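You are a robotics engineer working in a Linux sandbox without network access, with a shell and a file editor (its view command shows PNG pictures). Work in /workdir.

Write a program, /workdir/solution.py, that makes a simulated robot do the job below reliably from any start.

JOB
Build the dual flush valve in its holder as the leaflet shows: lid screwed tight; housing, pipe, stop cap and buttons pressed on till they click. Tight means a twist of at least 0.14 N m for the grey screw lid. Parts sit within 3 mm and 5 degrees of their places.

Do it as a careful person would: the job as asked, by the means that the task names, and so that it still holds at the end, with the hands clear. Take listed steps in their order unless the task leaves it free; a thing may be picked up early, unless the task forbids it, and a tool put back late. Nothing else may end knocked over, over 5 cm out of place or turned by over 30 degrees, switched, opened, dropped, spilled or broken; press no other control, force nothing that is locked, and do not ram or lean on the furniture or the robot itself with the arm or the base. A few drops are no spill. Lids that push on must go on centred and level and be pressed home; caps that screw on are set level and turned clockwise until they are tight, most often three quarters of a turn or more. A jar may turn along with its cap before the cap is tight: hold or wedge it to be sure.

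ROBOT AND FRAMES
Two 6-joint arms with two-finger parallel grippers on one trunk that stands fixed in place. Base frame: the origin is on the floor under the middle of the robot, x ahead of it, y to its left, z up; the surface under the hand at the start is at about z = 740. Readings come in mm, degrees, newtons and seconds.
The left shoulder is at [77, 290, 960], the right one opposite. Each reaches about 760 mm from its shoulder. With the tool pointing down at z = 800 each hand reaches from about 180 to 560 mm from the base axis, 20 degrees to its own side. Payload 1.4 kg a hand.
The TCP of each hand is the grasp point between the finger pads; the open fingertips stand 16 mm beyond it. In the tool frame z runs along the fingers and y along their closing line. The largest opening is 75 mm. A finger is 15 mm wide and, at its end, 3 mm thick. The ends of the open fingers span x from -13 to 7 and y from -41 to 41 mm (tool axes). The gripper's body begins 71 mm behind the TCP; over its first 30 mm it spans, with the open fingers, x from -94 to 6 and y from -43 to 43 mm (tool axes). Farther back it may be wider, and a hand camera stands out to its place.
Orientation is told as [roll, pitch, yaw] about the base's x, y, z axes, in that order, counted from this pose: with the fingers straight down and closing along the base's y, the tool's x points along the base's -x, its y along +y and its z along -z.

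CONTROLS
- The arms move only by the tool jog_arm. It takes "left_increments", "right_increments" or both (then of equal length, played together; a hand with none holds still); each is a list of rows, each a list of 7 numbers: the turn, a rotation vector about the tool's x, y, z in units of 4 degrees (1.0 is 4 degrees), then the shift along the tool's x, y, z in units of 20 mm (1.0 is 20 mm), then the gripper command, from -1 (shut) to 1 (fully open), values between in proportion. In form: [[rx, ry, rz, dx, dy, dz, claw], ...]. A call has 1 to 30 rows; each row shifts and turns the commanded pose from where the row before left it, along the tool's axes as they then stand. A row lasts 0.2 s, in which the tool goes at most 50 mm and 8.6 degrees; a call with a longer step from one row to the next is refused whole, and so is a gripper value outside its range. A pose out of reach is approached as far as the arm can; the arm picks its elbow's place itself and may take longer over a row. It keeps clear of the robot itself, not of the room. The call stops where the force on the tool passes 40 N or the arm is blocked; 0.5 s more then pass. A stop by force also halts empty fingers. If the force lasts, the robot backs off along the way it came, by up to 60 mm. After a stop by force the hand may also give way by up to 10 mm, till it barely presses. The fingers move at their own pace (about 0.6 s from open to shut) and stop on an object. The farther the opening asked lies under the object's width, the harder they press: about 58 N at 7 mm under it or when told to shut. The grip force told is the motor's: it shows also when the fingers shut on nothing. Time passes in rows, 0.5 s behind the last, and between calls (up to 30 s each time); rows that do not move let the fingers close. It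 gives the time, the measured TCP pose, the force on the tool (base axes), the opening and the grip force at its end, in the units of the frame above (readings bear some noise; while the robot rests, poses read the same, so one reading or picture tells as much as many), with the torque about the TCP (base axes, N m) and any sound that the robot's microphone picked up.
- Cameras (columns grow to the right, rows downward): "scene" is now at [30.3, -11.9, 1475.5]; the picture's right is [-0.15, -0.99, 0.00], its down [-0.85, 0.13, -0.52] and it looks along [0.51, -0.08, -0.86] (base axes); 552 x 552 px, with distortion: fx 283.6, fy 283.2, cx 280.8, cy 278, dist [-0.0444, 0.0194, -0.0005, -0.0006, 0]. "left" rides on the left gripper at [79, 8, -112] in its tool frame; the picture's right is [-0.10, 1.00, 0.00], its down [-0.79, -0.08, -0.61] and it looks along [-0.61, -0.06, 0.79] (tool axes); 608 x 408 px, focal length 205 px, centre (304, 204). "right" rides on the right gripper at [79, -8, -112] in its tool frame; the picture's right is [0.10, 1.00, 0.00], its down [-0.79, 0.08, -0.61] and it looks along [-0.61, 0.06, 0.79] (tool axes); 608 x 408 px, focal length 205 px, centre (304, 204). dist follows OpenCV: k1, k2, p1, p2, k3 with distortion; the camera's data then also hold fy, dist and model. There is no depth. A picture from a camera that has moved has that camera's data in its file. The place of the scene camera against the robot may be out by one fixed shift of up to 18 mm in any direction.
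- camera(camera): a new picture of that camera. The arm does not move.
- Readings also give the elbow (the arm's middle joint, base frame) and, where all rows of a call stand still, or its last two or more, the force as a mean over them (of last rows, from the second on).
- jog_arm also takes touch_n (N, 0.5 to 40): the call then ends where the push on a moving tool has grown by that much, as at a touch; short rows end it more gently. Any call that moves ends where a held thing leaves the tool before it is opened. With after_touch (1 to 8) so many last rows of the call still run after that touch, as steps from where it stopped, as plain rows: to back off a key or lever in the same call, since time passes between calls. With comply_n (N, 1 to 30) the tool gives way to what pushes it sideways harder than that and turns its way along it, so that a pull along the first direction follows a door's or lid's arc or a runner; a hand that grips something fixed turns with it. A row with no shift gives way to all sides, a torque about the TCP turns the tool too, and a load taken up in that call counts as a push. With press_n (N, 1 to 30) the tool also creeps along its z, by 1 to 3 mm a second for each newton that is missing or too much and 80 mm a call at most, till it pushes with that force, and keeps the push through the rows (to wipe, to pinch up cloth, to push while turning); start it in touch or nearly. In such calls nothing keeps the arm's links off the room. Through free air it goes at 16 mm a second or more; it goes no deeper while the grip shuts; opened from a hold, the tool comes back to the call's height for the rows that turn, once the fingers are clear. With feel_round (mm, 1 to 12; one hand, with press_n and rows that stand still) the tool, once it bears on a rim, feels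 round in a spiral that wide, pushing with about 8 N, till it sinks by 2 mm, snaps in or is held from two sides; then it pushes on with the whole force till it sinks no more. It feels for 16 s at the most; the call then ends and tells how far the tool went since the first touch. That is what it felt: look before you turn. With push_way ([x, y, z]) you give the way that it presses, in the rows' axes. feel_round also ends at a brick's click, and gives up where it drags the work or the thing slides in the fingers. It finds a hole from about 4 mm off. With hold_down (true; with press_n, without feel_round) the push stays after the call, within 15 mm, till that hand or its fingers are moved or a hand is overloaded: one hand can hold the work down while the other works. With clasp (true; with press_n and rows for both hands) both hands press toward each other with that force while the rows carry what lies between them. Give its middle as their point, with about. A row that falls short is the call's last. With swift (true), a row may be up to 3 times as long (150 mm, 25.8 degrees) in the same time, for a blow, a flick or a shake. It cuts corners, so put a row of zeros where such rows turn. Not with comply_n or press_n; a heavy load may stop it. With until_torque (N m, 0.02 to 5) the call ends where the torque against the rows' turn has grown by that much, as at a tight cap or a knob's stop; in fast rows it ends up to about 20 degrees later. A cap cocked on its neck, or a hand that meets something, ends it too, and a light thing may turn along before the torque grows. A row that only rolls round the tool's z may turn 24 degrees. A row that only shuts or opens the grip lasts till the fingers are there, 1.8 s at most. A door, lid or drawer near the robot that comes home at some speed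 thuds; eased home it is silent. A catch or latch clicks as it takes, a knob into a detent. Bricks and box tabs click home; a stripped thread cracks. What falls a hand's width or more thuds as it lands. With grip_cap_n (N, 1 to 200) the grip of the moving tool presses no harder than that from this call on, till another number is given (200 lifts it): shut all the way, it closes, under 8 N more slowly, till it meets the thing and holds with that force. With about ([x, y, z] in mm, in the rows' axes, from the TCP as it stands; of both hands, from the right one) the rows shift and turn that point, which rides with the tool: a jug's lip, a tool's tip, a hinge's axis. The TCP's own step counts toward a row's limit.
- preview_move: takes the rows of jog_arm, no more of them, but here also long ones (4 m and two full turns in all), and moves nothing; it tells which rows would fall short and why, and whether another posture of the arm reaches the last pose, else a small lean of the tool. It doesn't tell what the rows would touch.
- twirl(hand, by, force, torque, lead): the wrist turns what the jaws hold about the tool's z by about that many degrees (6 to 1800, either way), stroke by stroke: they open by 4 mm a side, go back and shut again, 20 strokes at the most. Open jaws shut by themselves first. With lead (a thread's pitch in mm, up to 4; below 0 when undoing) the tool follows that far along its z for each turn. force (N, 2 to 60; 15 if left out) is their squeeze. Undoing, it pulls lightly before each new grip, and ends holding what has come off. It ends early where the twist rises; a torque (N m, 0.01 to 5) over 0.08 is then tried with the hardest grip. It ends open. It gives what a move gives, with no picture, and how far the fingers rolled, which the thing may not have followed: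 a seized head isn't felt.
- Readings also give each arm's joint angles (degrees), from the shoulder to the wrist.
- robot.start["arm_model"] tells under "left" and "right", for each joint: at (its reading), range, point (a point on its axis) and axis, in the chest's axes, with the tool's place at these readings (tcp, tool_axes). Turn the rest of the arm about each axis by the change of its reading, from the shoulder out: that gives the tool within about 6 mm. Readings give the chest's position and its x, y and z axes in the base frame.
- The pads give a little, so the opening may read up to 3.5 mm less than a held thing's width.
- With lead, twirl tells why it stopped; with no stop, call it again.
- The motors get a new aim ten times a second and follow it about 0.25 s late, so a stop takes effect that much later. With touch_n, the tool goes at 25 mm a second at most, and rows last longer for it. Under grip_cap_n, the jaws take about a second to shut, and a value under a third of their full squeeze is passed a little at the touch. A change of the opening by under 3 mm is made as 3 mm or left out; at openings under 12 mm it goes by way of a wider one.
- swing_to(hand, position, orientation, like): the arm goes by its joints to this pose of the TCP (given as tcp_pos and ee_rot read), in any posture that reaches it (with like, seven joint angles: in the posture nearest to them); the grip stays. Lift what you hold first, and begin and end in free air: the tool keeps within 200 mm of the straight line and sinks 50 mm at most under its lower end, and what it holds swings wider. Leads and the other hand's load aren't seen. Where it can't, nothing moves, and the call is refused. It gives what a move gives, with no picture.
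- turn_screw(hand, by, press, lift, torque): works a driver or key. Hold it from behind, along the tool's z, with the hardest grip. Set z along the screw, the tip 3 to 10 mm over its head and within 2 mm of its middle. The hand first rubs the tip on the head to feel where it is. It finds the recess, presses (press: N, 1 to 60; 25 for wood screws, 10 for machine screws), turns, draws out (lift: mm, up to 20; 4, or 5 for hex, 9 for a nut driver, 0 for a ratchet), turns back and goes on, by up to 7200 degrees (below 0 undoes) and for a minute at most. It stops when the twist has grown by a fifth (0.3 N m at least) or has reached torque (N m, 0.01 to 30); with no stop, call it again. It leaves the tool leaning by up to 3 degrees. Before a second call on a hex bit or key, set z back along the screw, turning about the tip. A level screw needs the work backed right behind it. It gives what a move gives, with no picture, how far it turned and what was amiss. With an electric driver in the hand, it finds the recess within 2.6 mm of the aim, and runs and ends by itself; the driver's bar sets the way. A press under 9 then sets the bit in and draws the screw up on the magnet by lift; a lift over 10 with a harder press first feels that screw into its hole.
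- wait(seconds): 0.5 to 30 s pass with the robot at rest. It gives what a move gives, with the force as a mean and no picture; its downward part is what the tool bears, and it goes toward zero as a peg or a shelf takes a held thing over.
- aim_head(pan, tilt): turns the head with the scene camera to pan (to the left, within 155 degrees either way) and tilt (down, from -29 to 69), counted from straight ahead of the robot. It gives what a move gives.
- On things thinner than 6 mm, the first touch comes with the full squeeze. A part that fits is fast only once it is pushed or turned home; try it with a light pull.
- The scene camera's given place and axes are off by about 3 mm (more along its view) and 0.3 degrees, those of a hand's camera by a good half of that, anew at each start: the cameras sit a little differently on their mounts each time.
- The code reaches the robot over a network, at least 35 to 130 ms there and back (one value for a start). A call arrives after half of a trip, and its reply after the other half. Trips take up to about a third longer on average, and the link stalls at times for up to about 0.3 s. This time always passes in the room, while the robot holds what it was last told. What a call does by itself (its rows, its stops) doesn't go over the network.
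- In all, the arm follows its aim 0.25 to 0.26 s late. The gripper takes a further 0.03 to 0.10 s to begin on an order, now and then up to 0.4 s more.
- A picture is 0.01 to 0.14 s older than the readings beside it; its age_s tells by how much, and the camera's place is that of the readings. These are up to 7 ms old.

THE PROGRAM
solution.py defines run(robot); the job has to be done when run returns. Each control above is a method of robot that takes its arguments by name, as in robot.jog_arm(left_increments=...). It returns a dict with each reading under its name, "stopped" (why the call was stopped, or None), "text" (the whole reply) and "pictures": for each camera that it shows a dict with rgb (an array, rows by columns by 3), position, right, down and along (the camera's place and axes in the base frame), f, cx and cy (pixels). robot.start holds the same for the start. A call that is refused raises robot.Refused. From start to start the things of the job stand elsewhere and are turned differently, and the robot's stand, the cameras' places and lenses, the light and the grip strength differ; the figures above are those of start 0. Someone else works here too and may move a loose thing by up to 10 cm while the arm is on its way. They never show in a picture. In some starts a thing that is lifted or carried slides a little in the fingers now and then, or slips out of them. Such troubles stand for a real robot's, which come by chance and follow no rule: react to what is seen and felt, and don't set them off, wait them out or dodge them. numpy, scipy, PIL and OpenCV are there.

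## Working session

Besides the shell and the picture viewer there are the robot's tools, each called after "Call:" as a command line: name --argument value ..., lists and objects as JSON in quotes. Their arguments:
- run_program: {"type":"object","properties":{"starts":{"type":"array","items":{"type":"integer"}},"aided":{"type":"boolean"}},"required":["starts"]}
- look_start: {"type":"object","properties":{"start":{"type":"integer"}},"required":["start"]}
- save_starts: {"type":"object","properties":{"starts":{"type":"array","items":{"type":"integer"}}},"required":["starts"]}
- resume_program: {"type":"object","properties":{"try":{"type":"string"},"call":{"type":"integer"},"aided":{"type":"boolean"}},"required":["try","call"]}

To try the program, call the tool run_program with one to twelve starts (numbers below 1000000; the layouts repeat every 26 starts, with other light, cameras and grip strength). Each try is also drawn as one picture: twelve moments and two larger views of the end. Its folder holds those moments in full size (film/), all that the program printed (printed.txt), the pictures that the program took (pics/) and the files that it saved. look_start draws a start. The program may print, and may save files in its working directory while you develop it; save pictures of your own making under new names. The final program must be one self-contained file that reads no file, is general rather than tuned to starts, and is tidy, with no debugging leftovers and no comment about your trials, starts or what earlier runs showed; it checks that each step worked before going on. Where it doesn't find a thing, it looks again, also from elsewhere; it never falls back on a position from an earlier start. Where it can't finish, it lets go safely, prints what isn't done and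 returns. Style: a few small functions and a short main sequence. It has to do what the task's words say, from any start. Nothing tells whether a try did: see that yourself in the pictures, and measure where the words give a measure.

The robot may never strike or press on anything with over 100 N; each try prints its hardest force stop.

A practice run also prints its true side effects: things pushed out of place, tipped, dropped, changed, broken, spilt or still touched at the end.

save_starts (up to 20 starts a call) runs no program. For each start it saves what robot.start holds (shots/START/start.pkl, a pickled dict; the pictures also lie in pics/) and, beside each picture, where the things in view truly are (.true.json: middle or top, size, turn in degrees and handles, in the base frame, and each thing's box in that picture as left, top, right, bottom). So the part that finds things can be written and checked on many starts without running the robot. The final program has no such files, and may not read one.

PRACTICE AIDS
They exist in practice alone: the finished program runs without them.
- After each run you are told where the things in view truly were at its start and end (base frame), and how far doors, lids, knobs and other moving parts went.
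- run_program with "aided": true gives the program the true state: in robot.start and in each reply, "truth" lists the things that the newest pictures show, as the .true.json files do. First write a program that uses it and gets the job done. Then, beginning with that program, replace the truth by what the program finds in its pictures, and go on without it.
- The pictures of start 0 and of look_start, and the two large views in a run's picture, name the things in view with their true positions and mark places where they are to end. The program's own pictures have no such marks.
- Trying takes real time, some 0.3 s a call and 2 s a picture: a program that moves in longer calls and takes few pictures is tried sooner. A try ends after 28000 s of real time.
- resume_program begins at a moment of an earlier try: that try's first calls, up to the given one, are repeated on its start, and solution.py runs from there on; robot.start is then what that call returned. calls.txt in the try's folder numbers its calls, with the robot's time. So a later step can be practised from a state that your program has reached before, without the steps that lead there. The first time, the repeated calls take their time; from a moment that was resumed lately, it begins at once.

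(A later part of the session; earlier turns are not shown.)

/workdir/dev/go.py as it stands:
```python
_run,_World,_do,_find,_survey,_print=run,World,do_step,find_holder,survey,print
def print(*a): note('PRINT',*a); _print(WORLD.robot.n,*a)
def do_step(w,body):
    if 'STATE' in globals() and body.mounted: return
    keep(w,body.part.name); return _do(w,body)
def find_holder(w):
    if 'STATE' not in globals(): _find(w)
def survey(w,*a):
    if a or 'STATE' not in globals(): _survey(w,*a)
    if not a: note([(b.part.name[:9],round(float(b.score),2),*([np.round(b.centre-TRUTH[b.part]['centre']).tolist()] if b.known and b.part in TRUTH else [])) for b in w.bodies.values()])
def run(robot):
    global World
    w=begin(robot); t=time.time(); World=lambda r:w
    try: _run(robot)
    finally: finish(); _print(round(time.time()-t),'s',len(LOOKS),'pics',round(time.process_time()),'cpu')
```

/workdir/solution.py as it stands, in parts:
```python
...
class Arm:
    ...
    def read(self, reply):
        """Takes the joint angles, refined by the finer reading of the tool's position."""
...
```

```bash
cd /workdir && cat src/b_parts.py && cat src/j_handling.py
```

```text
# ---------------------------------------------------------------- the valve

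@dataclass
class Grip:
    """The fingers close across the upright line through (x, 0), and reach down to z."""
    z: float
    width: float
    x: float = 0.0
    yaws: tuple = None
    cost: float = 0.0
    flat: bool = False  # whether a pad meets a flat face


@dataclass(eq=False)
class Part:
    name: str
    colour: str
    shape: Shape
    symmetry: int = 0         # smallest turn after which it looks the same; 0 for a round part
    base: 'Part' = None       # what it is mounted on
    place: np.ndarray = None  # its pose on that base
    entry: float = 0.0        # height over its place at which it begins to fit
    snug: float = 0.0         # height over its place at which it meets its last tight fit
    release: tuple = (0,)     # heights over its place at which it may be let go
    clicks: bool = False
    grips: tuple = ()
    squeeze: float = 30.0

    @property
    def inside(self):
        """Height over its place under which it surely is in its last tight fit."""
        return max(0.6 * self.snug - 1.2, 3.6) if self.clicks else max(self.snug - 3.3, self.release[0] + 1.9)


POSTS = [box(26.4, 28.2, -5.9, 5.9, 16.2, 44, 0.1, yaw) for yaw in (45, 135, 225, 315)]  # between the windows
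STEMS = [box(x - 3, x + 3, -6.8, 6.8, 14.6, 22.5) for x in (-8.9, 14.2)]                 # under the buttons

HOLDER = Part('holder', 'black', Shape(
    box(-80, 80, -50, 50, 0, 4.8, 1), Round(30.1, 4.8, 24.8, 20.3, bevel=0.8), box(-54.2, -39.9, -8, 8, 4.8, 25, 0.8),
    box(36.6, 56, -22.5, -14.6, 4.8, 35.6, 1), box(36.6, 56, 14.6, 22.5, 4.8, 35.6, 1),
    box(36.6, 56, -14.6, 14.6, 4.8, 24.8, 0.8),
    *[Round(3.9, 4.8, 6.2, x=x, y=y) for x in (-68, 68) for y in (-38, 38)]), 360)
SEAT = Part('valve seat', 'white', Shape(
    Round(19.9, 0, 17.1), Round(30.1, 17.1, 22), Round(26.1, 22, 29, bevel=1), Round(11.2, 29, 32, bevel=1),
    Round(4.1, 32, 77, bevel=1.5), box(-55, -28, -8, 8, 17.5, 22), Round(6.1, 22, 57, x=-48),
    Round(3, 57, 115.6, x=-48, bevel=1.5), Round(14, 17.1, 36.4, 11.5, x=47), box(28, 35.5, -11, 11, 17.5, 22)),
    360, HOLDER, at(z=8.5), 16.3, 16.3, grips=(Grip(46, 8), Grip(58, 8, cost=0.5)))
WASHER = Part('seal washer', 'red', Shape(Round(22, 0, 4, 11.4, bevel=0.7)),
              0, SEAT, at(z=29), 48, 3, (5,), grips=(Grip(-3, 43), Grip(1.5, 43, cost=9)), squeeze=4)
TUBE = Part('lift tube', 'grey', Shape(Round(21.3, 0, 2.8), Round(9.9, 2.8, 96, bevel=2), Round(14.5, 23.5, 28.3)),
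            0, SEAT, at(z=33), 44, 44, (0, 10, 20), grips=(Grip(45, 20), Grip(68, 20, cost=0.5)))
BLUE = Part('blue float', 'blue', Shape(Round(21.9, 0, 29.2, 10.4, bevel=1.8)),
            0, TUBE, at(z=28), 68, 68, (0, 20, 40), grips=(Grip(10, 44),))
RING = Part('ring weight', 'chrome', Shape(Round(17.1, 0, 8.9, 10.7, bevel=0.7)),
            0, TUBE, at(z=58), 38, 38, (0, 10, 20), grips=(Grip(2, 34),))
HOUSING = Part('housing', 'white', Shape(
    Round(28.6, 0, 16.2, 26.8), Round(28.6, 44, 97, 26.8), Round(28.6, 83.7, 89.7, 27.9, bevel=0),
    Round(28.6, 97, 100, 23.4), Round(24.9, 100, 113.7, 23.4), *POSTS),
    90, SEAT, at(z=22), 107, 7, (0,), True, (Grip(72, 57), Grip(52, 57, cost=0.5)), 60)
GREEN = Part('green float', 'green', Shape(Round(14.8, 0, 27.2, 3.2, bevel=1.6)),
             0, SEAT, at(x=-48, z=57), 59, 59, (0, 20, 40), grips=(Grip(11, 30),))
CAP = Part('stop cap', 'yellow', Shape(Round(8, 0, 13, bevel=1.5)),
           0, SEAT, at(x=-48, z=106.5), 9, 9, (0,), True, (Grip(3, 16),), 60)
PIPE = Part('overflow pipe', 'black', Shape(Round(10.5, 0, 119.7, 8.6, bevel=0.7)),
            0, SEAT, at(x=47, z=22.5), 14, 14, (0,), True, (Grip(75, 21), Grip(100, 21, cost=0.5)), 60)
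LID = Part('screw lid', 'grey', Shape(Round(28.8, 0, 14.6), Round(28.1, 14.6, 17.9, 24.8), *STEMS),
           360, HOUSING, at(z=103.5), 10, 10, (6,), grips=(Grip(4, 57.5),))
SMALL = Part('small button', 'chrome', Shape(
    segment(23.9, 6.4, 7.7, 15.5), Round(1.9, 15, 15.55, x=14, bevel=0)),
    360, LID, at(z=14.6), 8, 8, (0,), True, (Grip(6.5, 17.5, 15.2, (90, 270), flat=True),), 60)
LARGE = Part('large button', 'chrome', Shape(
    segment(24, -3.1, 7.8, 15.6), Round(4.2, 15, 15.65, x=8.7, bevel=0)),
    360, LID, at(z=14.6, yaw=180), 8, 8, (0,), True,
    (Grip(6.5, 48, 2.5, (0, 180)), Grip(6.5, 27, 10.5, (90, 270), flat=True)), 60)
STEPS = [SEAT, WASHER, TUBE, BLUE, RING, HOUSING, GREEN, CAP, PIPE, LID, SMALL, LARGE]

# For two nearly round parts: the details that show how they are turned, the rest, and the turns that look alike.
DETAILS = {
    HOUSING: (Part('posts', 'white', Shape(*POSTS), 90), Shape(*HOUSING.shape.solids[:2]), (0, -23, 23, 45)),
    LID: (Part('stems', 'grey', Shape(*STEMS), 360), Shape(*LID.shape.solids[:2]), (0, 180))}

PEG_BOARD = Shape(
    box(-27, 143, -32, 32, 0, 8), box(-14, 14, -14, 14, 8, 16), Round(5, 8, 34, x=57), Round(8, 8, 34, x=113))
# ---------------------------------------------------------------- picking up and setting down

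def glance(world, arm, body):
    """Looks at the part, allowing for how it may have moved. Returns its score."""
    if body.arm or not world.is_over_home(body, body.T):
        doubt = SLID if body.arm else PUSHED
    else:
        doubt = None if body.clicked or body.part.colour == 'chrome' else STUCK  # chrome's edges don't tell its height
    return world.look(arm, doubts={body: doubt})[body]


def watch(world, arm, body):
    """Looks, and makes sure that the part is about where it is believed to be."""
    if body.arm and abs(arm.gap - arm.load_gap) > 4:
        raise Trouble(f'the {body.part.name} has slipped from the fingers')
    score = glance(world, arm, body)
    if score is not None and score < (0.3 if body.arm else SEEN):
        if not body.arm:
            body.forget()
        raise Trouble(f'the {body.part.name} is not where it was')


def offset(world, body):
    """Where the part's foot is from its place."""
    return body.T[:3, 3] - world.home(body.part)[:3, 3]


def is_in(world, body):
    """Whether the part has entered its last tight fit."""
    deep = offset(world, body)[2] < body.part.inside and tilt_of(body.T) < 12
    return body.clicked or deep and world.is_over_home(body, body.T, 4.5 if body.part.base is LID else 9)


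def headroom(world, body):
    """How far the part has to be lifted to come free."""
    return max(36, body.part.entry + 16 - offset(world, body)[2]) if world.is_over_home(body, body.T) else 36


def reach_for(world, body, grasp):
    """Comes down on the part from above, correcting the aim by the hand's camera."""
    arm = grasp.arm

    def aim():
        before = body.T
        watch(world, arm, body)
        moved = twist(inv(before @ grasp.T) @ body.T @ grasp.T)
        if length(moved[:3]) > 15 or length(moved[3:]) > 25:
            raise Trouble(f'the {body.part.name} lies differently')
        return body.T @ grasp.T

    arm.opening = min(grasp.width + 16, WIDEST)
    travel(world, arm, arm.joints_for(lifted(body.T @ grasp.T, grasp.rise)))
    body.loosen([0.1, 0.1, 2, 1.5, 1.5, 0.1])
    T = aim()
    arm.follow(arm.joints_for(lifted(T, np.linspace(grasp.rise, 34, int(grasp.rise / 12)))), rest=0)
    arm.settle(lifted(T, 18), PAD, (2.5, 3))
    arm.settle(aim(), PAD, (1.5, 1))
    T = aim()
    if not arm.is_at(T, PAD, (3, 2)):
        arm.settle(T, PAD, (1.5, 1))


def grip(world, body, grasp):
    arm = grasp.arm
    reach_for(world, body, grasp)
    if sits(world, body):
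        raise Trouble(f'the {body.part.name} has settled by itself')
    arm.fingers(0, body.part.squeeze)
    if not (-12 if body.part is WASHER else -5) < arm.gap - grasp.width < 2.5:
        arm.fingers(grasp.width + 16)
        arm.resume()
        body.forget()
        raise Trouble(f'the fingers missed the {body.part.name}')
    body.last_rest = body.T
    body.hand_to(arm)
    arm.load, arm.load_gap, arm.heard = body, arm.gap, ''
    body.loosen([2, 1, 3, 0.25, 3, 0.25])
    pads = at(*apply(grasp.T, PAD), heading(grasp.T[:3, 1]) - 90)
    play = [0.6, 99, 0.15 if grasp.flat else 99, 99, 0.4, 99]
    world.kalman.expect(body.own() @ Frame(pads, 0), inv(grasp.T) @ pads, play)
    body.squared = grasp.flat


def lift(world, body):
    """Lifts the part clear. One that slides far down in the fingers is put back."""
    arm, held = body.arm, body.local
    arm.slide(at(z=headroom(world, body)) @ arm.tool, rest=2)
    body.loosen([0.7, 1, 0.7, 0.1, 0.1, 0.7])
    watch(world, arm, body)
    if (apply(arm.tool, PAD) - apply(body.T @ inv(held), PAD))[2] > 11:
        arm.slide(at(z=body.last_rest[2, 3] - body.T[2, 3]) @ arm.tool, 4)
        let_go(arm, arm.gap + 14)
        body.put(body.last_rest, [0.3, 0.3, 3, 2, 2, 0.4])
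        raise Trouble(f'the {body.part.name} has slid in the fingers')


def allow_for_sliding(body):
    """A held part may have slid and turned a little. On a tall one, a small turn moves the foot far."""
    tall = body.shape.high[2] / 100
    body.loosen([0.5, 1 + 2.3 * tall, 0.5, 0.1, 0.1, 1.2 + 0.8 * tall])
    body.loosen_roll()


def carry(world, body, T):
    travel(world, body.arm, body.arm.joints_for(T @ inv(body.local)))
    allow_for_sliding(body)


def let_go(arm, opening):
    """Opens the fingers. The robot may change the commanded pose as they open, so it is set anew."""
    arm.load.hand_to(None)
    arm.load = None
    arm.fingers(opening)
    arm.resume()


def drop_height(arm, tools):
    """How far over the table a part has to be let go, as the opening hand may reach past it."""
    return (2 - hand_height(tools, arm.gap + 14)).clip(0)


def set_down(world, body, rest):
    arm, held = body.arm, body.local
    carry(world, body, at(z=36) @ rest)
    glance(world, arm, body)
    if length(twist(inv(held) @ body.local)[:2]) > 12:
        raise Trouble(f'the {body.part.name} has turned in the fingers')
    T, tip = rest @ inv(body.local), apply(body.local, body.shape.middle)
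    T = at(z=drop_height(arm, T)) @ T
    arm.settle(at(z=6) @ T, tip, (3, 2))
    arm.land(at(z=-2.5) @ T, tip)
    let_go(arm, arm.gap + 14)
    body.put(at(*(body.centre - apply(rest, body.shape.middle))[:2]) @ rest, [0.3, 0.3, 3, 2, 2, 0.4])
    arm.slide(lifted(arm.tool, 36), rest=2)


def fetch(world, body):
    """Picks the part up, setting it down and taking it anew until it is held in a way that can bring it home."""
    for _ in range(5):
        grasp, rest = plan(world, body)
        grip(world, body, grasp)
        if is_in(world, body):
            return
        lift(world, body)
        if rest is None:
            return
        set_down(world, body, rest)
    raise Trouble(f'the {body.part.name} could not be turned the right way')


def put_aside(world, body):
    """Sets a held part down upright or else as it lay. If the hand needs that, it is tipped and left to settle."""
    arm, ways = body.arm, [resting(body.part, 0)] + ([body.last_rest] if tilt_of(body.last_rest) > 75 else [])
    level, tips = np.vstack([free_rests(world, body, T) for T in ways]), np.arange(-45, 46, 15)[:, None]
    tools = level @ inv(body.local) @ pose(shift=PAD) @ pitched(tips) @ pose(shift=-PAD)
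    drops = drop_height(arm, tools)
    costs = strain(arm, at(z=drops) @ tools, arm.gap + 14, 36, Room(world)) + drops + tilt_of(level) / 30 + abs(tips)
    if np.isinf(costs.min(initial=np.inf)):
        raise Trouble(f'there is no room to set the {body.part.name} down')
    tip, spot = np.unravel_index(costs.argmin(), costs.shape)
    set_down(world, body, tools[tip, spot] @ body.local)
    if tips[tip]:
        body.forget()


def back_off(world):
    """Lifts the hands clear of the work and sets down what they still hold. A part that holds in its fit stays."""
    for arm in world.arms:
        body = arm.load
        arm.fingers(*((0, body.part.squeeze) if body else (max(arm.opening, arm.gap + 10),)))
        lost = body and abs(arm.gap - arm.load_gap) > 4
        if lost or body and (body.clicked if body.part.clicks else is_in(world, body)):
            let_go(arm, arm.load_gap + 10)
        if lost:
            body.forget()
        if arm.tool[2, 3] < TABLE + 200:
            arm.slide(at(z=headroom(world, body)) @ arm.tool if arm.load else lifted(arm.tool, 36), rest=2)
        if arm.load:
            put_aside(world, body)


# ---------------------------------------------------------------- fitting a part

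HOVER = 2.5  # mm over the fit at which the aim is checked
SEARCH = [(0, 0), (0, 0), (0.8, 0), (-0.8, 0), (0, 0.7), (0, -0.7), (1.6, 0), (-1.6, 0)]  # aims across the fingers


def press(arm, T, tip, force):
    """Pushes straight down at T, with the force rising and falling again."""
    q, push = arm.joints_for(T), arm.thrust(-force * UP, tip)
    rising = np.r_[np.linspace(0, 1, int(force / 2.5) + 2), 1, 1][:, None]
    falling = np.linspace(0.7, 0, len(rising) // 3 + 1)[:, None]
    arm.follow([q] * len(rising), push=rising * push)
    arm.send(q + arm.sag + falling * (arm.aim - q - arm.sag), rest=1)


def wiggle(arm, T, tip, force, sway):
    """Pushes down at T while pushing sideways, round and round, and twisting to and fro."""
    count = np.arange(26)
    swell = np.interp(count, [0, 18, 23, 25], [0.2, 1, 1, 0])
    forces = stack(sway * swell * np.cos(count), sway * swell * np.sin(count), -force * np.minimum(count / 3, 1))
    path = turned(T, 3 * swell * np.sin(0.7 * count), apply(T, tip))
    arm.follow(arm.joints_for(path), push=arm.thrust(forces, tip))


def nearest_yaw(world, body):
    """Of the ways in which the part may be turned at its place, the nearest to how it is turned now."""
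    yaws = home_yaws(body.part)
    return yaws[np.argmax((world.home(body.part) @ at(yaw=yaws))[:, :3, 0] @ body.T[:3, 0])]


def sits(world, body):
    """Whether the part has clicked, or is seen at its place: the lid on its thread, the washer flat on its boss."""
    part, (x, y, z) = body.part, offset(world, body)
    if part.clicks or not is_in(world, body):
        return body.clicked
    if part is WASHER:
        return z + 22 * RAD * tilt_of(inv(world.home(part)) @ body.T) < 2
    return np.hypot(x, y) < 3 and z < 2.7 + part.release[0]


class Fitting:
    """Brings a held part to its place, turned in the way that suits the arm best."""

    def __init__(self, world, body):
        self.world, self.body, self.part, self.arm = world, body, body.part, body.arm
        self.choose(np.array([nearest_yaw(world, body)]) if is_in(world, body) else home_yaws(self.part))

    def choose(self, yaws):
        tools = self.world.home(self.part) @ at(yaw=yaws) @ inv(self.body.local)
        costs, heights = mounting(self.world, self.arm, self.part, tools, self.arm.gap)
        if np.isinf(costs.min()):
            raise Trouble(f'the {self.part.name} is badly held')
        self.yaw, self.release = yaws[costs.argmin()], heights[costs.argmin()]

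    def place(self, z):
        return at(z=z) @ self.world.home(self.part) @ at(yaw=self.yaw)

    def over(self, z, aside=np.zeros(3)):
        """The tool's pose with the part this high over its place, and the part's foot in the tool's frame."""
        return at(*aside) @ self.place(z) @ inv(self.body.local), self.body.local[:3, 3]

    def watch(self):
        held = self.body.local
        watch(self.world, self.arm, self.body)
        if length(twist(inv(held) @ self.body.local)[:3]) > 6:
            self.choose(np.array([self.yaw]))

    def approach(self):
        """Carries the part to just over its last tight fit."""
        part, arm = self.part, self.arm
        carry(self.world, self.body, self.place(part.entry + 22))
        if part is not SEAT:
            self.world.bodies[part.base].loosen([0.3, 0.3, 3 if part.base is LID else 0.7, 0.2, 0.2, 0.1])
        self.watch()
        if part.entry > part.snug:
            arm.settle(*self.over(part.entry + 6), (2, 3))
            self.watch()
            arm.slide(self.over(part.snug + 16)[0], 5)
        arm.settle(*self.over(part.snug + 7), (2, 2))
        self.watch()

    def hover(self, aside):
        """Comes to rest just over the fit, at a spot from which the shoulder alone lowers the part into it."""
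        way = self.arm.rates(self.body.local[:3, 3])[:, 1]
        way = way / way[2]
        for slack in (0.4, 0.5, 0.6):
            self.arm.settle(*self.over(self.part.snug, aside + HOVER * way), (0.3, 1.2), way)
            self.watch()
            if self.arm.is_at(*self.over(self.part.snug, aside + HOVER * way), (slack, 2), way):
                break

    def has_entered(self):
        """A part that seems to have stopped well over the rim rests on it, and is farther from the camera."""
        world, body = self.world, self.body
        glance(world, self.arm, body)
        high, sight = offset(world, body)[2] - self.part.snug, unit(body.centre - self.arm.camera().T[:3, 3])
        if 2 < high < 7 and sight[2] < -0.5 and not body.clicked:
            body.move(at(*sight * (high - 0.5) / -sight[2]) @ body.T, [0, 0, 0, 0.3, 0, 0.3])
        return is_in(world, body)

    def sinks_in(self):
        self.arm.slide(self.over(self.part.snug - 9)[0], 3)
        return self.has_entered()

    def look_afresh(self):
        """Lifts the part off the rim, whose edges are easily taken for its own, to see how it is held."""
        self.arm.slide(self.over(self.part.snug + 20)[0], 5, rest=2)
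        allow_for_sliding(self.body)
        self.watch()

    def enter(self):
        """Aims by the camera and lowers the part into its fit; where it catches, tries spots round about."""
        world, body, arm, snug = self.world, self.body, self.arm, self.part.snug
        for attempt, (x, y) in enumerate(SEARCH):
            if attempt and attempt % 2 == 0:
                self.look_afresh()
            self.hover(arm.pads[:3, :2] @ (x, y))
            arm.dip(body.local[:3, 3], offset(world, body)[2] - snug + 6.5)
            if self.sinks_in():
                return
            height = min(offset(world, body)[2], snug)
            if attempt % 2 or height < snug - 1.5:
                wiggle(arm, *self.over(height - 3), 2, 1 + attempt / 2)
                if self.sinks_in():
                    return
        raise Trouble(f'the {self.part.name} does not go on')

    def click(self):
        """Presses ever harder till the part clicks, as long as it is seen to be in its fit."""
        for force in (26, 32, 36):
            if not self.body.clicked:
                press(self.arm, *self.over(0), force)
            if self.body.clicked:
                return
            allow_for_sliding(self.body)
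            if not self.has_entered():
                break
        raise Trouble(f'the {self.part.name} does not click')

    def drive(self):
        """Slides the part on as far as the fingers can go with it, presses it home and lets go."""
        arm, z = self.arm, self.release
        arm.slide(self.over(z - 1)[0], 4)
        if offset(self.world, self.body)[2] > z + (4 if self.part.clicks else 2.5):
            wiggle(arm, *self.over(z), 3, 2)
        if self.part.clicks:
            self.click()
        elif z == self.part.release[0]:
            press(arm, *self.over(z), 5)
        let_go(arm, arm.gap + 10)

    def leave(self):
        """Backs off, and looks at the part from near and from farther away."""
        world, body, arm = self.world, self.body, self.arm
        body.put(self.place(self.release * (self.part is LID)), [2.5, 2.5, 2, 0.7, 0.7, 2])
        near = glance(world, arm, body)
        arm.slide(at(z=self.part.entry + 22 - self.release) @ arm.tool, rest=2)
        scores = [score for score in (near, glance(world, arm, body)) if score is not None]
        if not body.clicked and ('thud' in arm.heard or max(scores, default=1) < SEEN):
            body.forget()
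            raise Trouble(f'the {self.part.name} is not seen at its place')


class WasherFitting(Fitting):
    """The washer is not round in the grip. Laid off centre on its boss it tips, and then a finger pushes it on."""

    def enter(self):
        """Its hole is wide of the post."""

    def drive(self):
        """Fingers that stop wide of the washer have met the seat under it, and go again a little higher."""
        arm, across = self.arm, self.arm.pads[:3, 1]
        arm.settle(*self.over(self.release, 3 * across), (0.7, 0.8))
        T, tip = self.over(0, -1.5 * across)
        T = at(z=self.place(0)[2, 3] - apply(T, FINGERTIP)[:, 2].min()) @ T
        let_go(arm, 62)
        for height in (1.9, 3.1, 4.3):
            arm.settle(at(z=height) @ T, tip, (0.7, 0.5))
            with suppress(Trouble):  # the call ends where the washer drops flat between the fingers
                arm.fingers(43, 2)
            pushed = arm.gap < 46
            arm.fingers(60)
            arm.resume()
            if pushed:
                break
```

```bash
cd /workdir && cat src/k_job.py && cat src/e_arm.py && cat build.py
```

```text
# ---------------------------------------------------------------- the lid

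TIGHT = 0.17   # N m beyond what the arm's own friction reads
THREAD = 720   # degrees that the lid takes to run down
STROKE_GAP = 70


def plan_stroke(world, body):
    """The arm, its pose on the lid at which a long clockwise stroke begins, and the stroke's angle."""
    poses, costs = grasps(LID)
    room = Room(world, body)
    costs = np.array([strain(arm, world.home(LID) @ poses[0], STROKE_GAP, 36, room) for arm in world.arms]) + costs
    worst = np.maximum.accumulate([np.roll(costs, count, axis=1) for count in range(8)])
    total = worst[1:] + (20 / np.arange(1, 8)).reshape(-1, 1, 1, 1)
    if np.isinf(total.min()):
        raise Trouble('no arm can turn the lid')
    count, arm, yaw, tilt = np.unravel_index(total.argmin(), total.shape)
    return world.arms[arm], poses[0, yaw, tilt], 15 * (count + 1)


def turn(arm, path, limit, push=0):
    """Goes along the path, 15 degrees at a time, until the twist passes the limit. Returns the twists read."""
    twists = []
    for piece in np.reshape(path[1:], (-1, 2, 6)):
        arm.follow(piece, push=push)
        twists.append(arm.torque)
        if arm.torque > limit:
            break
    return twists


def stroke(arm, path, limit, squeeze):
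    """Grips the lid, turns it, lets go and comes back. Returns the twists read."""
    arm.fingers(0, squeeze)
    if abs(arm.gap - LID.grips[0].width) > 3:
        raise Trouble('the fingers missed the lid')
    twists = turn(arm, path, limit, arm.thrust(-2 * UP, PAD))
    arm.fingers(STROKE_GAP)
    arm.resume()
    arm.follow(path[2 * len(twists) - 1::-1])
    return twists


def tighten(world, body):
    """Screws the lid on until it resists three times running. The grip is light: the pads slide, no thread strips."""
    arm, grasp, sweep = plan_stroke(world, body)
    arm.opening = STROKE_GAP
    travel(world, arm, arm.joints_for(at(z=36) @ world.home(LID) @ grasp))
    world.look(arm, doubts={body: SCREWED})
    start = world.home(LID) @ grasp
    arm.settle(start, PAD)
    path = arm.joints_for(turned(start, np.arange(0, -sweep - 1, -7.5), world.home(LID)[:3, 3]))
    limit, twists = np.median(turn(arm, path, np.inf)) + TIGHT, []
    arm.follow(path[-2::-1])
    while np.count_nonzero(np.greater(twists[-3:], limit)) < 3:
        if 15 * len(twists) > 1.5 * THREAD:
            raise Trouble('the lid does not get tight')
        twists += stroke(arm, path, limit, 16 + max(0, 15 * len(twists) - THREAD - 45) / 15)
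    arm.slide(at(z=36) @ arm.tool, rest=2)
    body.put(world.home(LID), [0.5, 0.5, 4, 0.5, 0.5, 2])
    world.look(arm, doubts={body: SCREWED})
    if length(offset(world, body)) > 2.7:
        raise Trouble('the lid does not sit right')


# ---------------------------------------------------------------- the job

def mount(world, body):
    part = body.part
    if not sits(world, body):
        fetch(world, body)
        fitting = (WasherFitting if part is WASHER else Fitting)(world, body)
        if not is_in(world, body):
            fitting.approach()
            fitting.enter()
        fitting.drive()
        fitting.leave()
    if not sits(world, body):
        raise Trouble(f'the {part.name} does not sit right')
    body.move(body.T @ at(yaw=-nearest_yaw(world, body)), np.zeros(6))
    place = at(z=part.release[0] * (part is LID)) @ part.place
    on_base = world.bodies[part.base].frame().inverse() @ body.frame()
    world.kalman.expect(on_base, place, [0.4, 0.4, 0.7, 0.4, 0.4, 0.3])
    body.mounted = True


def do_step(world, body):
    """Mounts one part, beginning anew after any trouble."""
    for attempt in range(12):
        body.attempt = attempt
        try:
            if attempt:
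                back_off(world)
            if not locate(world, body):
                break
            if not body.mounted:
                mount(world, body)
            if body.part is LID:
                tighten(world, body)
            return
        except Trouble as trouble:
            print(f'Trying again: {trouble}.')
            body.bad_views += [arm.camera().T[:3, 3] for arm in world.arms]
    raise Trouble(f'the {body.part.name} ' + ('could not be mounted' if body.known else 'was not found'))


def run(robot):
    world, to_do = World(robot), list(STEPS)
    try:
        survey(world)
        while to_do:
            do_step(world, world.bodies[to_do[0]])
            to_do.pop(0)
    except (Trouble, robot.Refused) as trouble:
        print(f'Stopped: {trouble}.')
        for _ in range(4):
            with suppress(Trouble, robot.Refused):
                back_off(world)
                break
    for arm in world.arms:
        with suppress(Trouble, robot.Refused):
            park(world, arm)
    print('Not done: ' + ', '.join(part.name for part in to_do) if to_do else 'The valve is built.')
# ---------------------------------------------------------------- moving an arm

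ROW_UNITS = np.array([4, 4, 4, 20, 20, 20])
FRICTION = np.array([0.3, 1.35, 0.6, 0.55, 0.55, 0.55])  # degrees by which a moving joint trails its command
LEANS = stack(*np.meshgrid(*[np.linspace(-2.4, 2.4, 5)] * 3)).reshape(-1, 3)


def camera_pose(shot):
    axes = np.column_stack([shot['right'], shot['down'], shot['along']])
    return pose(Rotation.from_matrix(axes).as_rotvec(degrees=True), shot['position'])


def joint_line(a, b, step):
    """Joint angles from a to b, with the tool going about `step` mm from one to the next."""
    tools = forward(np.linspace(a, b, 9))
    moves = twist(inv(tools[:-1]) @ tools[1:])
    count = int(8 * np.maximum(length(moves[:, 3:]), 5.5 * length(moves[:, :3])).max() / step) + 1
    return np.linspace(a, b, count + 1)[1:]


class Arm:
    """One arm: its calibration, and moves that make up for the friction in its soft joints."""

    PLAY = 0.12  # how far a joint's true angle strays from the calibrated one

    def __init__(self, robot, kalman, name):
        self.robot, self.kalman, self.name = robot, kalman, name
        self.side = 1 if name == 'left' else -1
        self.nominal = at(60, 300 * self.side, 960)
        self.heard = ''  # the replies, with their sounds, since the fingers last took hold of something
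        self.read(robot.start)
        self.aim, self.command, self.seen_at = self.q, forward(self.q), self.q
        self.opening, self.load, self.load_gap = WIDEST, None, 0
        self.way, self.sag = np.zeros(6), np.array([0, -0.2, -0.15, 0, 0, 0])
        self.foot = Link(kalman, self.nominal, [0.5] * 3 + [8] * 3)
        mount = inv(self.foot.local @ forward(self.q)) @ camera_pose(robot.start['pictures'][name])
        self.mount = Link(kalman, mount, [0.2, 0.2, 0.2, 1, 1, 2])
        self.errors = np.zeros((5, 6))
        kalman.join(self, np.r_[[1, 1, 1, 3, 2, 2], np.repeat([1, 0.7, 0.15, self.PLAY], 6)])

    def read(self, reply):
        """Takes the joint angles, refined by the finer reading of the tool's position."""
        a = reply[self.name + '_joint angles']
        q = np.array([-self.side * a[0], a[1], a[3], a[4], self.side * (a[5] - 90), self.side * a[6]])
        miss = apply(inv(self.nominal @ forward(q)), np.array(reply[self.name + '_tcp_pos']))
        self.q = q + np.linalg.pinv(jacobian(q)[3:], 0.05) @ miss
        self.gap, self.torque = reply[self.name + '_finger_gap'], reply[self.name + '_torque'][2]
        self.heard += reply['text']

    def causes(self, q):
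        """What each joint's error is proportional to: offset, gravity, gearing, backlash and chance."""
        upper, lower, hand = (np.radians(np.cumsum(q[..., 1:4], -1) - [0, 104, 180])[..., i] for i in range(3))
        wrist = -0.12 * np.sin(hand)
        elbow = wrist + 0.25 * np.cos(lower)
        gravity = stack(0, elbow + 0.45 * np.sin(upper), elbow, wrist, 0, 0)
        return stack(1, gravity, np.radians(q - [0, 40, 70, 60, 0, 0]), self.way, 1)

    def error(self, q):
        return (self.causes(q) * self.errors.T).sum(-1)

    def nudge(self, step):
        self.errors = self.errors + step.reshape(5, 6)

    def tool_at(self, q):
        return self.foot.local @ forward(q + self.error(q))

    def joints_for(self, T):
        """What the joints read when the tool truly is at T."""
        q = inverse(inv(self.foot.local) @ T)
        return q - self.error(q - self.errors[0])

    @property
    def tool(self):
        return self.tool_at(self.q)

    @property
    def pads(self):
        """A frame between the finger pads, with y along their closing line and x level."""
        T = self.tool @ pose(shift=PAD)
        return T @ pitched(np.degrees(np.arctan2(T[2, 0], T[2, 2])))

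    def frame(self):
        q = self.q + self.error(self.q)
        J = np.zeros((6, len(self.kalman.cov)))
        J[:, self.slots] = np.hstack([jacobian(q) * cause for cause in self.causes(self.q).T])
        return self.foot.own() @ Frame(forward(q), J)

    def camera(self):
        return self.frame() @ self.mount.own()

    def refresh(self):
        """The chance errors are drawn anew as far as the arm has moved."""
        keep = np.exp(-np.abs(self.q - self.seen_at).max() / 3 - 0.05)
        slots = slice(self.slots.stop - 6, self.slots.stop)
        self.kalman.redefine(slots, keep * np.eye(len(self.kalman.cov))[slots],
                             (1 - keep ** 2) * self.PLAY ** 2 * np.eye(6))
        self.errors[-1] *= keep
        self.seen_at = self.q

    def row(self, aim):
        """The next row, which takes the commanded pose to these joint angles."""
        step = (twist(inv(self.command) @ forward(aim)) / ROW_UNITS).round(2)
        self.aim, self.command = aim, nudged(self.command, step * ROW_UNITS)
        return [*step.tolist(), 2 * self.opening / WIDEST - 1]

    def send(self, aims, rest=0, **options):
        """Plays commanded joint angles, one for each row. Returns whether a row was out of reach."""
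        aims = np.clip(aims, LOWEST - [0, 1, 4, 0.5, 0.5, 0.5], HIGHEST + 0.5)
        rows = [self.row(q) for aim in [*aims] + [aims[-1]] * rest for q in joint_line(self.aim, aim, 44)]
        short = False
        for first in range(0, len(rows), 30):
            reply = self.robot.jog_arm(**{self.name + '_increments': rows[first:first + 30]}, **options)
            self.read(reply)
            short |= 'out of reach' in reply['text']
            if self.load and self.load.part.clicks and ('snap' in self.heard or 'click' in self.heard):
                self.load.clicked = True
            if reply['stopped']:
                self.resume()
                raise Trouble(reply['stopped'])
        if short:
            self.resume()
        return short

    def resume(self):
        """Where the commanded pose is unknown, as after a stop, sets it to where the tool is."""
        self.aim, self.command = self.q, forward(self.q)
        T = self.nominal @ self.command
        angles = Rotation.from_matrix((T @ pitched(180))[:3, :3]).as_euler('xyz', degrees=True)
        with suppress(self.robot.Refused):
            self.read(self.robot.swing_to(hand=self.name, position=T[:3, 3].tolist(), orientation=angles.tolist()))

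    def follow(self, path, rest=1, push=0, **options):
        """Takes the joints through the path, each led by its friction; `push` adds to the commanded angles."""
        last, aims = self.q, []
        for q in path:
            moves = np.abs(q - last) > 0.4 * FRICTION.clip(0, 0.6)
            self.way, last = np.where(moves, np.sign(q - last), self.way), np.where(moves, q, last)
            aims.append(q + self.sag + FRICTION * self.way)
        self.send(np.array(aims) + push, rest, **options)

    def slide(self, T, step=8, **options):
        """Goes straight to T."""
        self.follow(self.joints_for(between(self.tool, T, step)), **options)

    def land(self, T, tip, height=16):
        """Backs off and comes straight down to T with the point `tip`, leaning so that no joint stands still."""
        q = self.joints_for(T)
        over = self.joints_for(lifted(T, height) @ pose(shift=tip) @ pose(LEANS) @ pose(shift=-tip))
        merit = (np.abs(over - q) / [1, 1.5, 1.5, 1.5, 1.5, 1.5]).clip(0, 1) + 0.2 * (np.sign(q - over) == self.way)
        over = over[np.argmax(merit.sum(1) - 0.15 * length(LEANS) + leeway(over).clip(None, 0))]
        back = np.linspace(self.q, over, 3) + 0.7 * FRICTION * np.sign(over - self.q)
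        self.way = np.sign(q - over)
        short = self.send(np.vstack([back, np.linspace(over, q, 6) + FRICTION * self.way]) + self.sag, rest=1)
        if short and not self.is_at(T, tip, (8, 8)):
            raise Trouble('the arm cannot get there')

    def is_at(self, T, tip, within, way=UP):
        """Whether `tip` is that near to its place at T: beside the line along `way`, and in height."""
        miss = apply(self.tool, tip) - apply(T, tip)
        return length(miss - miss[2] * way) < within[0] and abs(miss[2]) < within[1]

    def settle(self, T, tip, within=(1.5, 1.5), way=UP):
        """Lands at T, again and again with a corrected aim, until `tip` is near enough."""
        if leeway(self.joints_for(T)) < -0.7:
            raise Trouble('the arm cannot get there')
        for turn in range(9):
            self.land(T, tip)
            gain = np.clip(length(apply(self.tool, tip) - apply(T, tip)) / 3, 0.3, 0.8)
            self.sag = (self.sag + gain * (self.joints_for(T) - self.q)).clip(-1.5, 1.5)
            if self.is_at(T, tip, np.multiply(within, 1 + turn / 8), way):
                break

    def rates(self, tip):
        """How the point `tip` moves for a degree of each joint."""
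        return self.tool[:3, :3] @ (adjoint(pose(shift=tip)) @ jacobian(self.q))[3:]

    def dip(self, tip, depth):
        """Lowers the tool by the shoulder alone. Friction holds the other joints exactly where they are."""
        aim = self.aim - 0.7 * FRICTION * self.way
        aim[1] = self.aim[1] + FRICTION[1] * (1 - self.way[1]) - depth / self.rates(tip)[2, 1]
        self.way[1] = 1
        self.send(np.linspace(self.aim, aim, 3)[1:], rest=1)

    def thrust(self, force, tip):
        """What has to be added to the commanded angles for the point `tip` to push with this force."""
        return force @ self.rates(tip) / RAD / STIFFNESS

    def fingers(self, opening, squeeze=30):
        self.opening = min(opening, WIDEST)
        self.send([self.aim], rest=1, grip_cap_n=squeeze)
"""python build.py [dev files] [run:key]  ->  solution.py (+ valve.py for imports)"""
import glob,sys,pickle,zlib,base64
def source(): return '\n\n'.join(open(f).read() for f in sorted(glob.glob('/workdir/src/*.py')))
if __name__=='__main__':
    s=source(); open('/workdir/valve.py','w').write(s+'\n\n'+open('/workdir/dev/trace.py').read())
    for f in sys.argv[1:]:
        if ':' in f:
            r,k=f.split(':'); r=sorted(glob.glob(f'/workdir/runs/{r}*'),key=len)[0]; S=pickle.load(open(r+'/trace.pkl','rb'))[1]; st=[v for n,v in S.items() if k in n][-1]
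            s+='\nSTATE='+repr(base64.b64encode(zlib.compress(pickle.dumps(st))))+'\n'; print(r,'call',st['n'])
        else: s+='\n\n'+open(f).read()
    open('/workdir/solution.py','w').write(s)
```

```bash
cd /workdir && cat dev/trace.py | head -80 && python build.py dev/trace.py dev/go.py dev/depth.py && python -c "import ast;ast.parse(open('solution.py').read())" && echo ok
```

```text
import pickle, time, base64, zlib, sys
np.set_printoptions(suppress=True,precision=1,linewidth=200)
NAMES=dict(zip(['valve seat','red seal washer','grey lift tube','blue float','steel ring weight','white valve housing','green float','yellow stop cap','black overflow pipe','grey screw lid','small flush button','large flush button'],STEPS))
PARTS=[HOLDER]+STEPS
TRACE=[]; LOOKS=[]; STATES={}; WORLD=None; TRUTH={}
class Counted:
    def __init__(s,robot): s.r=robot; s.start=robot.start; s.Refused=robot.Refused; s.n=0; s.pics=0
    def __getattr__(s,name):
        def call(**kw):
            s.n+=1; r=getattr(s.r,name)(**kw); s.last=r
            for t in r.get('truth',[]):
                if t['name'] in NAMES: TRUTH[NAMES[t['name']]]=t
            if name!='camera' and said(r['text']) and said(r['text'])!=['taken']: note('   said',said(r['text']))
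            return r
        return call
def said(text): return [l for l in text.split('\n') if l and not l.startswith(('left_','right_','chest','head','time','right joints','left joints','stops so far'))]
def note(*a): TRACE.append(f'{WORLD.robot.n if WORLD else 0} p{len(LOOKS)} '+' '.join(f'{x:.2f}' if isinstance(x,float) else str(x) for x in a))
_look=World.look
def look(w,arm,seek=(),doubts=None):
    who=sys._getframe(1); body=who.f_locals.get('body') or getattr(who.f_locals.get('self'),'body',None); before=body.T if body and body.known else None
    sc=_look(w,arm,seek,doubts); sc2={b.part:s for b,s in sc.items()}
    ok,jpg=cv2.imencode('.jpg',w.robot.last['pictures'][arm.name]['rgb'][...,::-1],[1,97,cv2.IMWRITE_JPEG_SAMPLING_FACTOR,cv2.IMWRITE_JPEG_SAMPLING_FACTOR_444])
    shot={k:v for k,v in w.robot.last['pictures'][arm.name].items() if k!='rgb'}
    LOOKS.append(dict(jpg=jpg,shot=shot,arm=arm.name,state=state(w,False),scores={p.name:s for p,s in sc2.items()},body=body and body.part.name,truth={p.name:t for p,t in TRUTH.items()},seek=[b.part.name for b in seek]))
    if body and body.known:
        t=TRUTH.get(body.part); b=w.bodies[body.part.base] if body.part.base else body
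        ends=np.array([[0,0,0],[0,0,body.shape.high[2]]]) if body.part.symmetry==0 else body.shape.cloud[:30]; jump=0 if before is None else length(apply(body.T,ends)-apply(before,ends)).max()
        note('   look',body.part.name,sc.get(body),'base',sc.get(b),'gap',round(arm.gap),*(('JUMP',jump) if jump>3 else ()),*(('off',offset(w,body)) if body.part.base and b.known and length(offset(w,body)[:2])<15 else ()),*(('err',body.centre-t['centre'],'true',t['centre'],t['tilt'],t['yaw']) if t else ()))
    return sc
World.look=look
ARM=('q','gap','aim','command','seen_at','opening','way','sag','errors')
def state(w,full=True):
    return dict(cov=w.kalman.cov.copy() if full else None,bare=w.bare.astype(np.float16) if full else None,peg=w.peg_board if full else None,n=w.robot.n,
        arms=[({k:np.copy(getattr(a,k)) if isinstance(getattr(a,k),np.ndarray) else getattr(a,k) for k in ARM},a.foot.local,a.mount.local) for a in w.arms],
        bodies=[(b.local,b.arm and b.arm.name,b.mounted,b.score) for b in w.bodies.values()],seen=[b.lost_at for b in w.bodies.values()])
def restore(w,s):
    if s['cov'] is not None: w.kalman.cov,w.bare,w.peg_board=s['cov'].copy(),s['bare'].astype(np.float32),s['peg']
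    for a,(d,f,m) in zip(w.arms,s['arms']):
        a.__dict__.update(d); a.foot.local=f; a.mount.local=m; a.load=None
    for b,(l,a,m,sc) in zip(w.bodies.values(),s['bodies']):
        b.local,b.mounted,b.score=l,m,sc; b.arm=a and w.arms[a=='right']
        if a: b.arm.load=b
    for b,x in zip(w.bodies.values(),s.get('seen',())): b.lost_at=x if x is None or np.ndim(x)==2 else at(*x)
def keep(w,key): STATES[key]=state(w); note('== state',key)
def begin(robot):
    global WORLD
    r=Counted(robot)
    if 'STATE' in globals():
        s=pickle.loads(zlib.decompress(base64.b64decode(STATE))); r.start={**robot.start,'pictures':s['shots']}
        for h in s['shots'].values(): h['rgb']=np.full((408,608,3),100,np.uint8)
        World.align_camera=lambda *a:None
        WORLD=World(r); restore(WORLD,s); r.n=s['n']
    else: WORLD=World(r)
    return WORLD
def finish():
    shots={h:{k:v for k,v in WORLD.robot.start['pictures'][h].items() if k!='rgb'} for h in('left','right')}
    for s in STATES.values(): s['shots']=shots
    open('trace.txt','w').write('\n'.join(TRACE)+'\n'); pickle.dump((LOOKS,STATES),open('trace.pkl','wb'))
def _off(arm):
    b=arm.load
    if b and WORLD and b.known and b.part.base and WORLD.bodies[b.part.base].known:
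        o=offset(WORLD,b)
        if length(o[:2])<15: return o
def traced(owner,name,fmt=None):
    f=owner[name] if isinstance(owner,dict) else getattr(owner,name,None)
    if f is None: return
    def g(*a,**k):
        inner=sys._getframe(1).f_code.co_name=='settle'; n=WORLD.robot.n if WORLD else 0
        try: r=f(*a,**k)
        except Trouble as e:
            if not getattr(e,'told',0): note('  TROUBLE in',name,e); e.told=1
            raise
        if WORLD and not inner:
            if fmt: note(name,*fmt(r,*a))
            else:
                o=_off(next(x for x in a if isinstance(x,Arm)))
                if o is not None: note(' ',name,o,*([f'x{WORLD.robot.n-n}'] if name=='settle' else [next(x for x in a if isinstance(x,Arm)).load.clicked] if name=='press' else []))
        return r
    if isinstance(owner,dict): owner[name]=g
    else: setattr(owner,name,g)
ok
```

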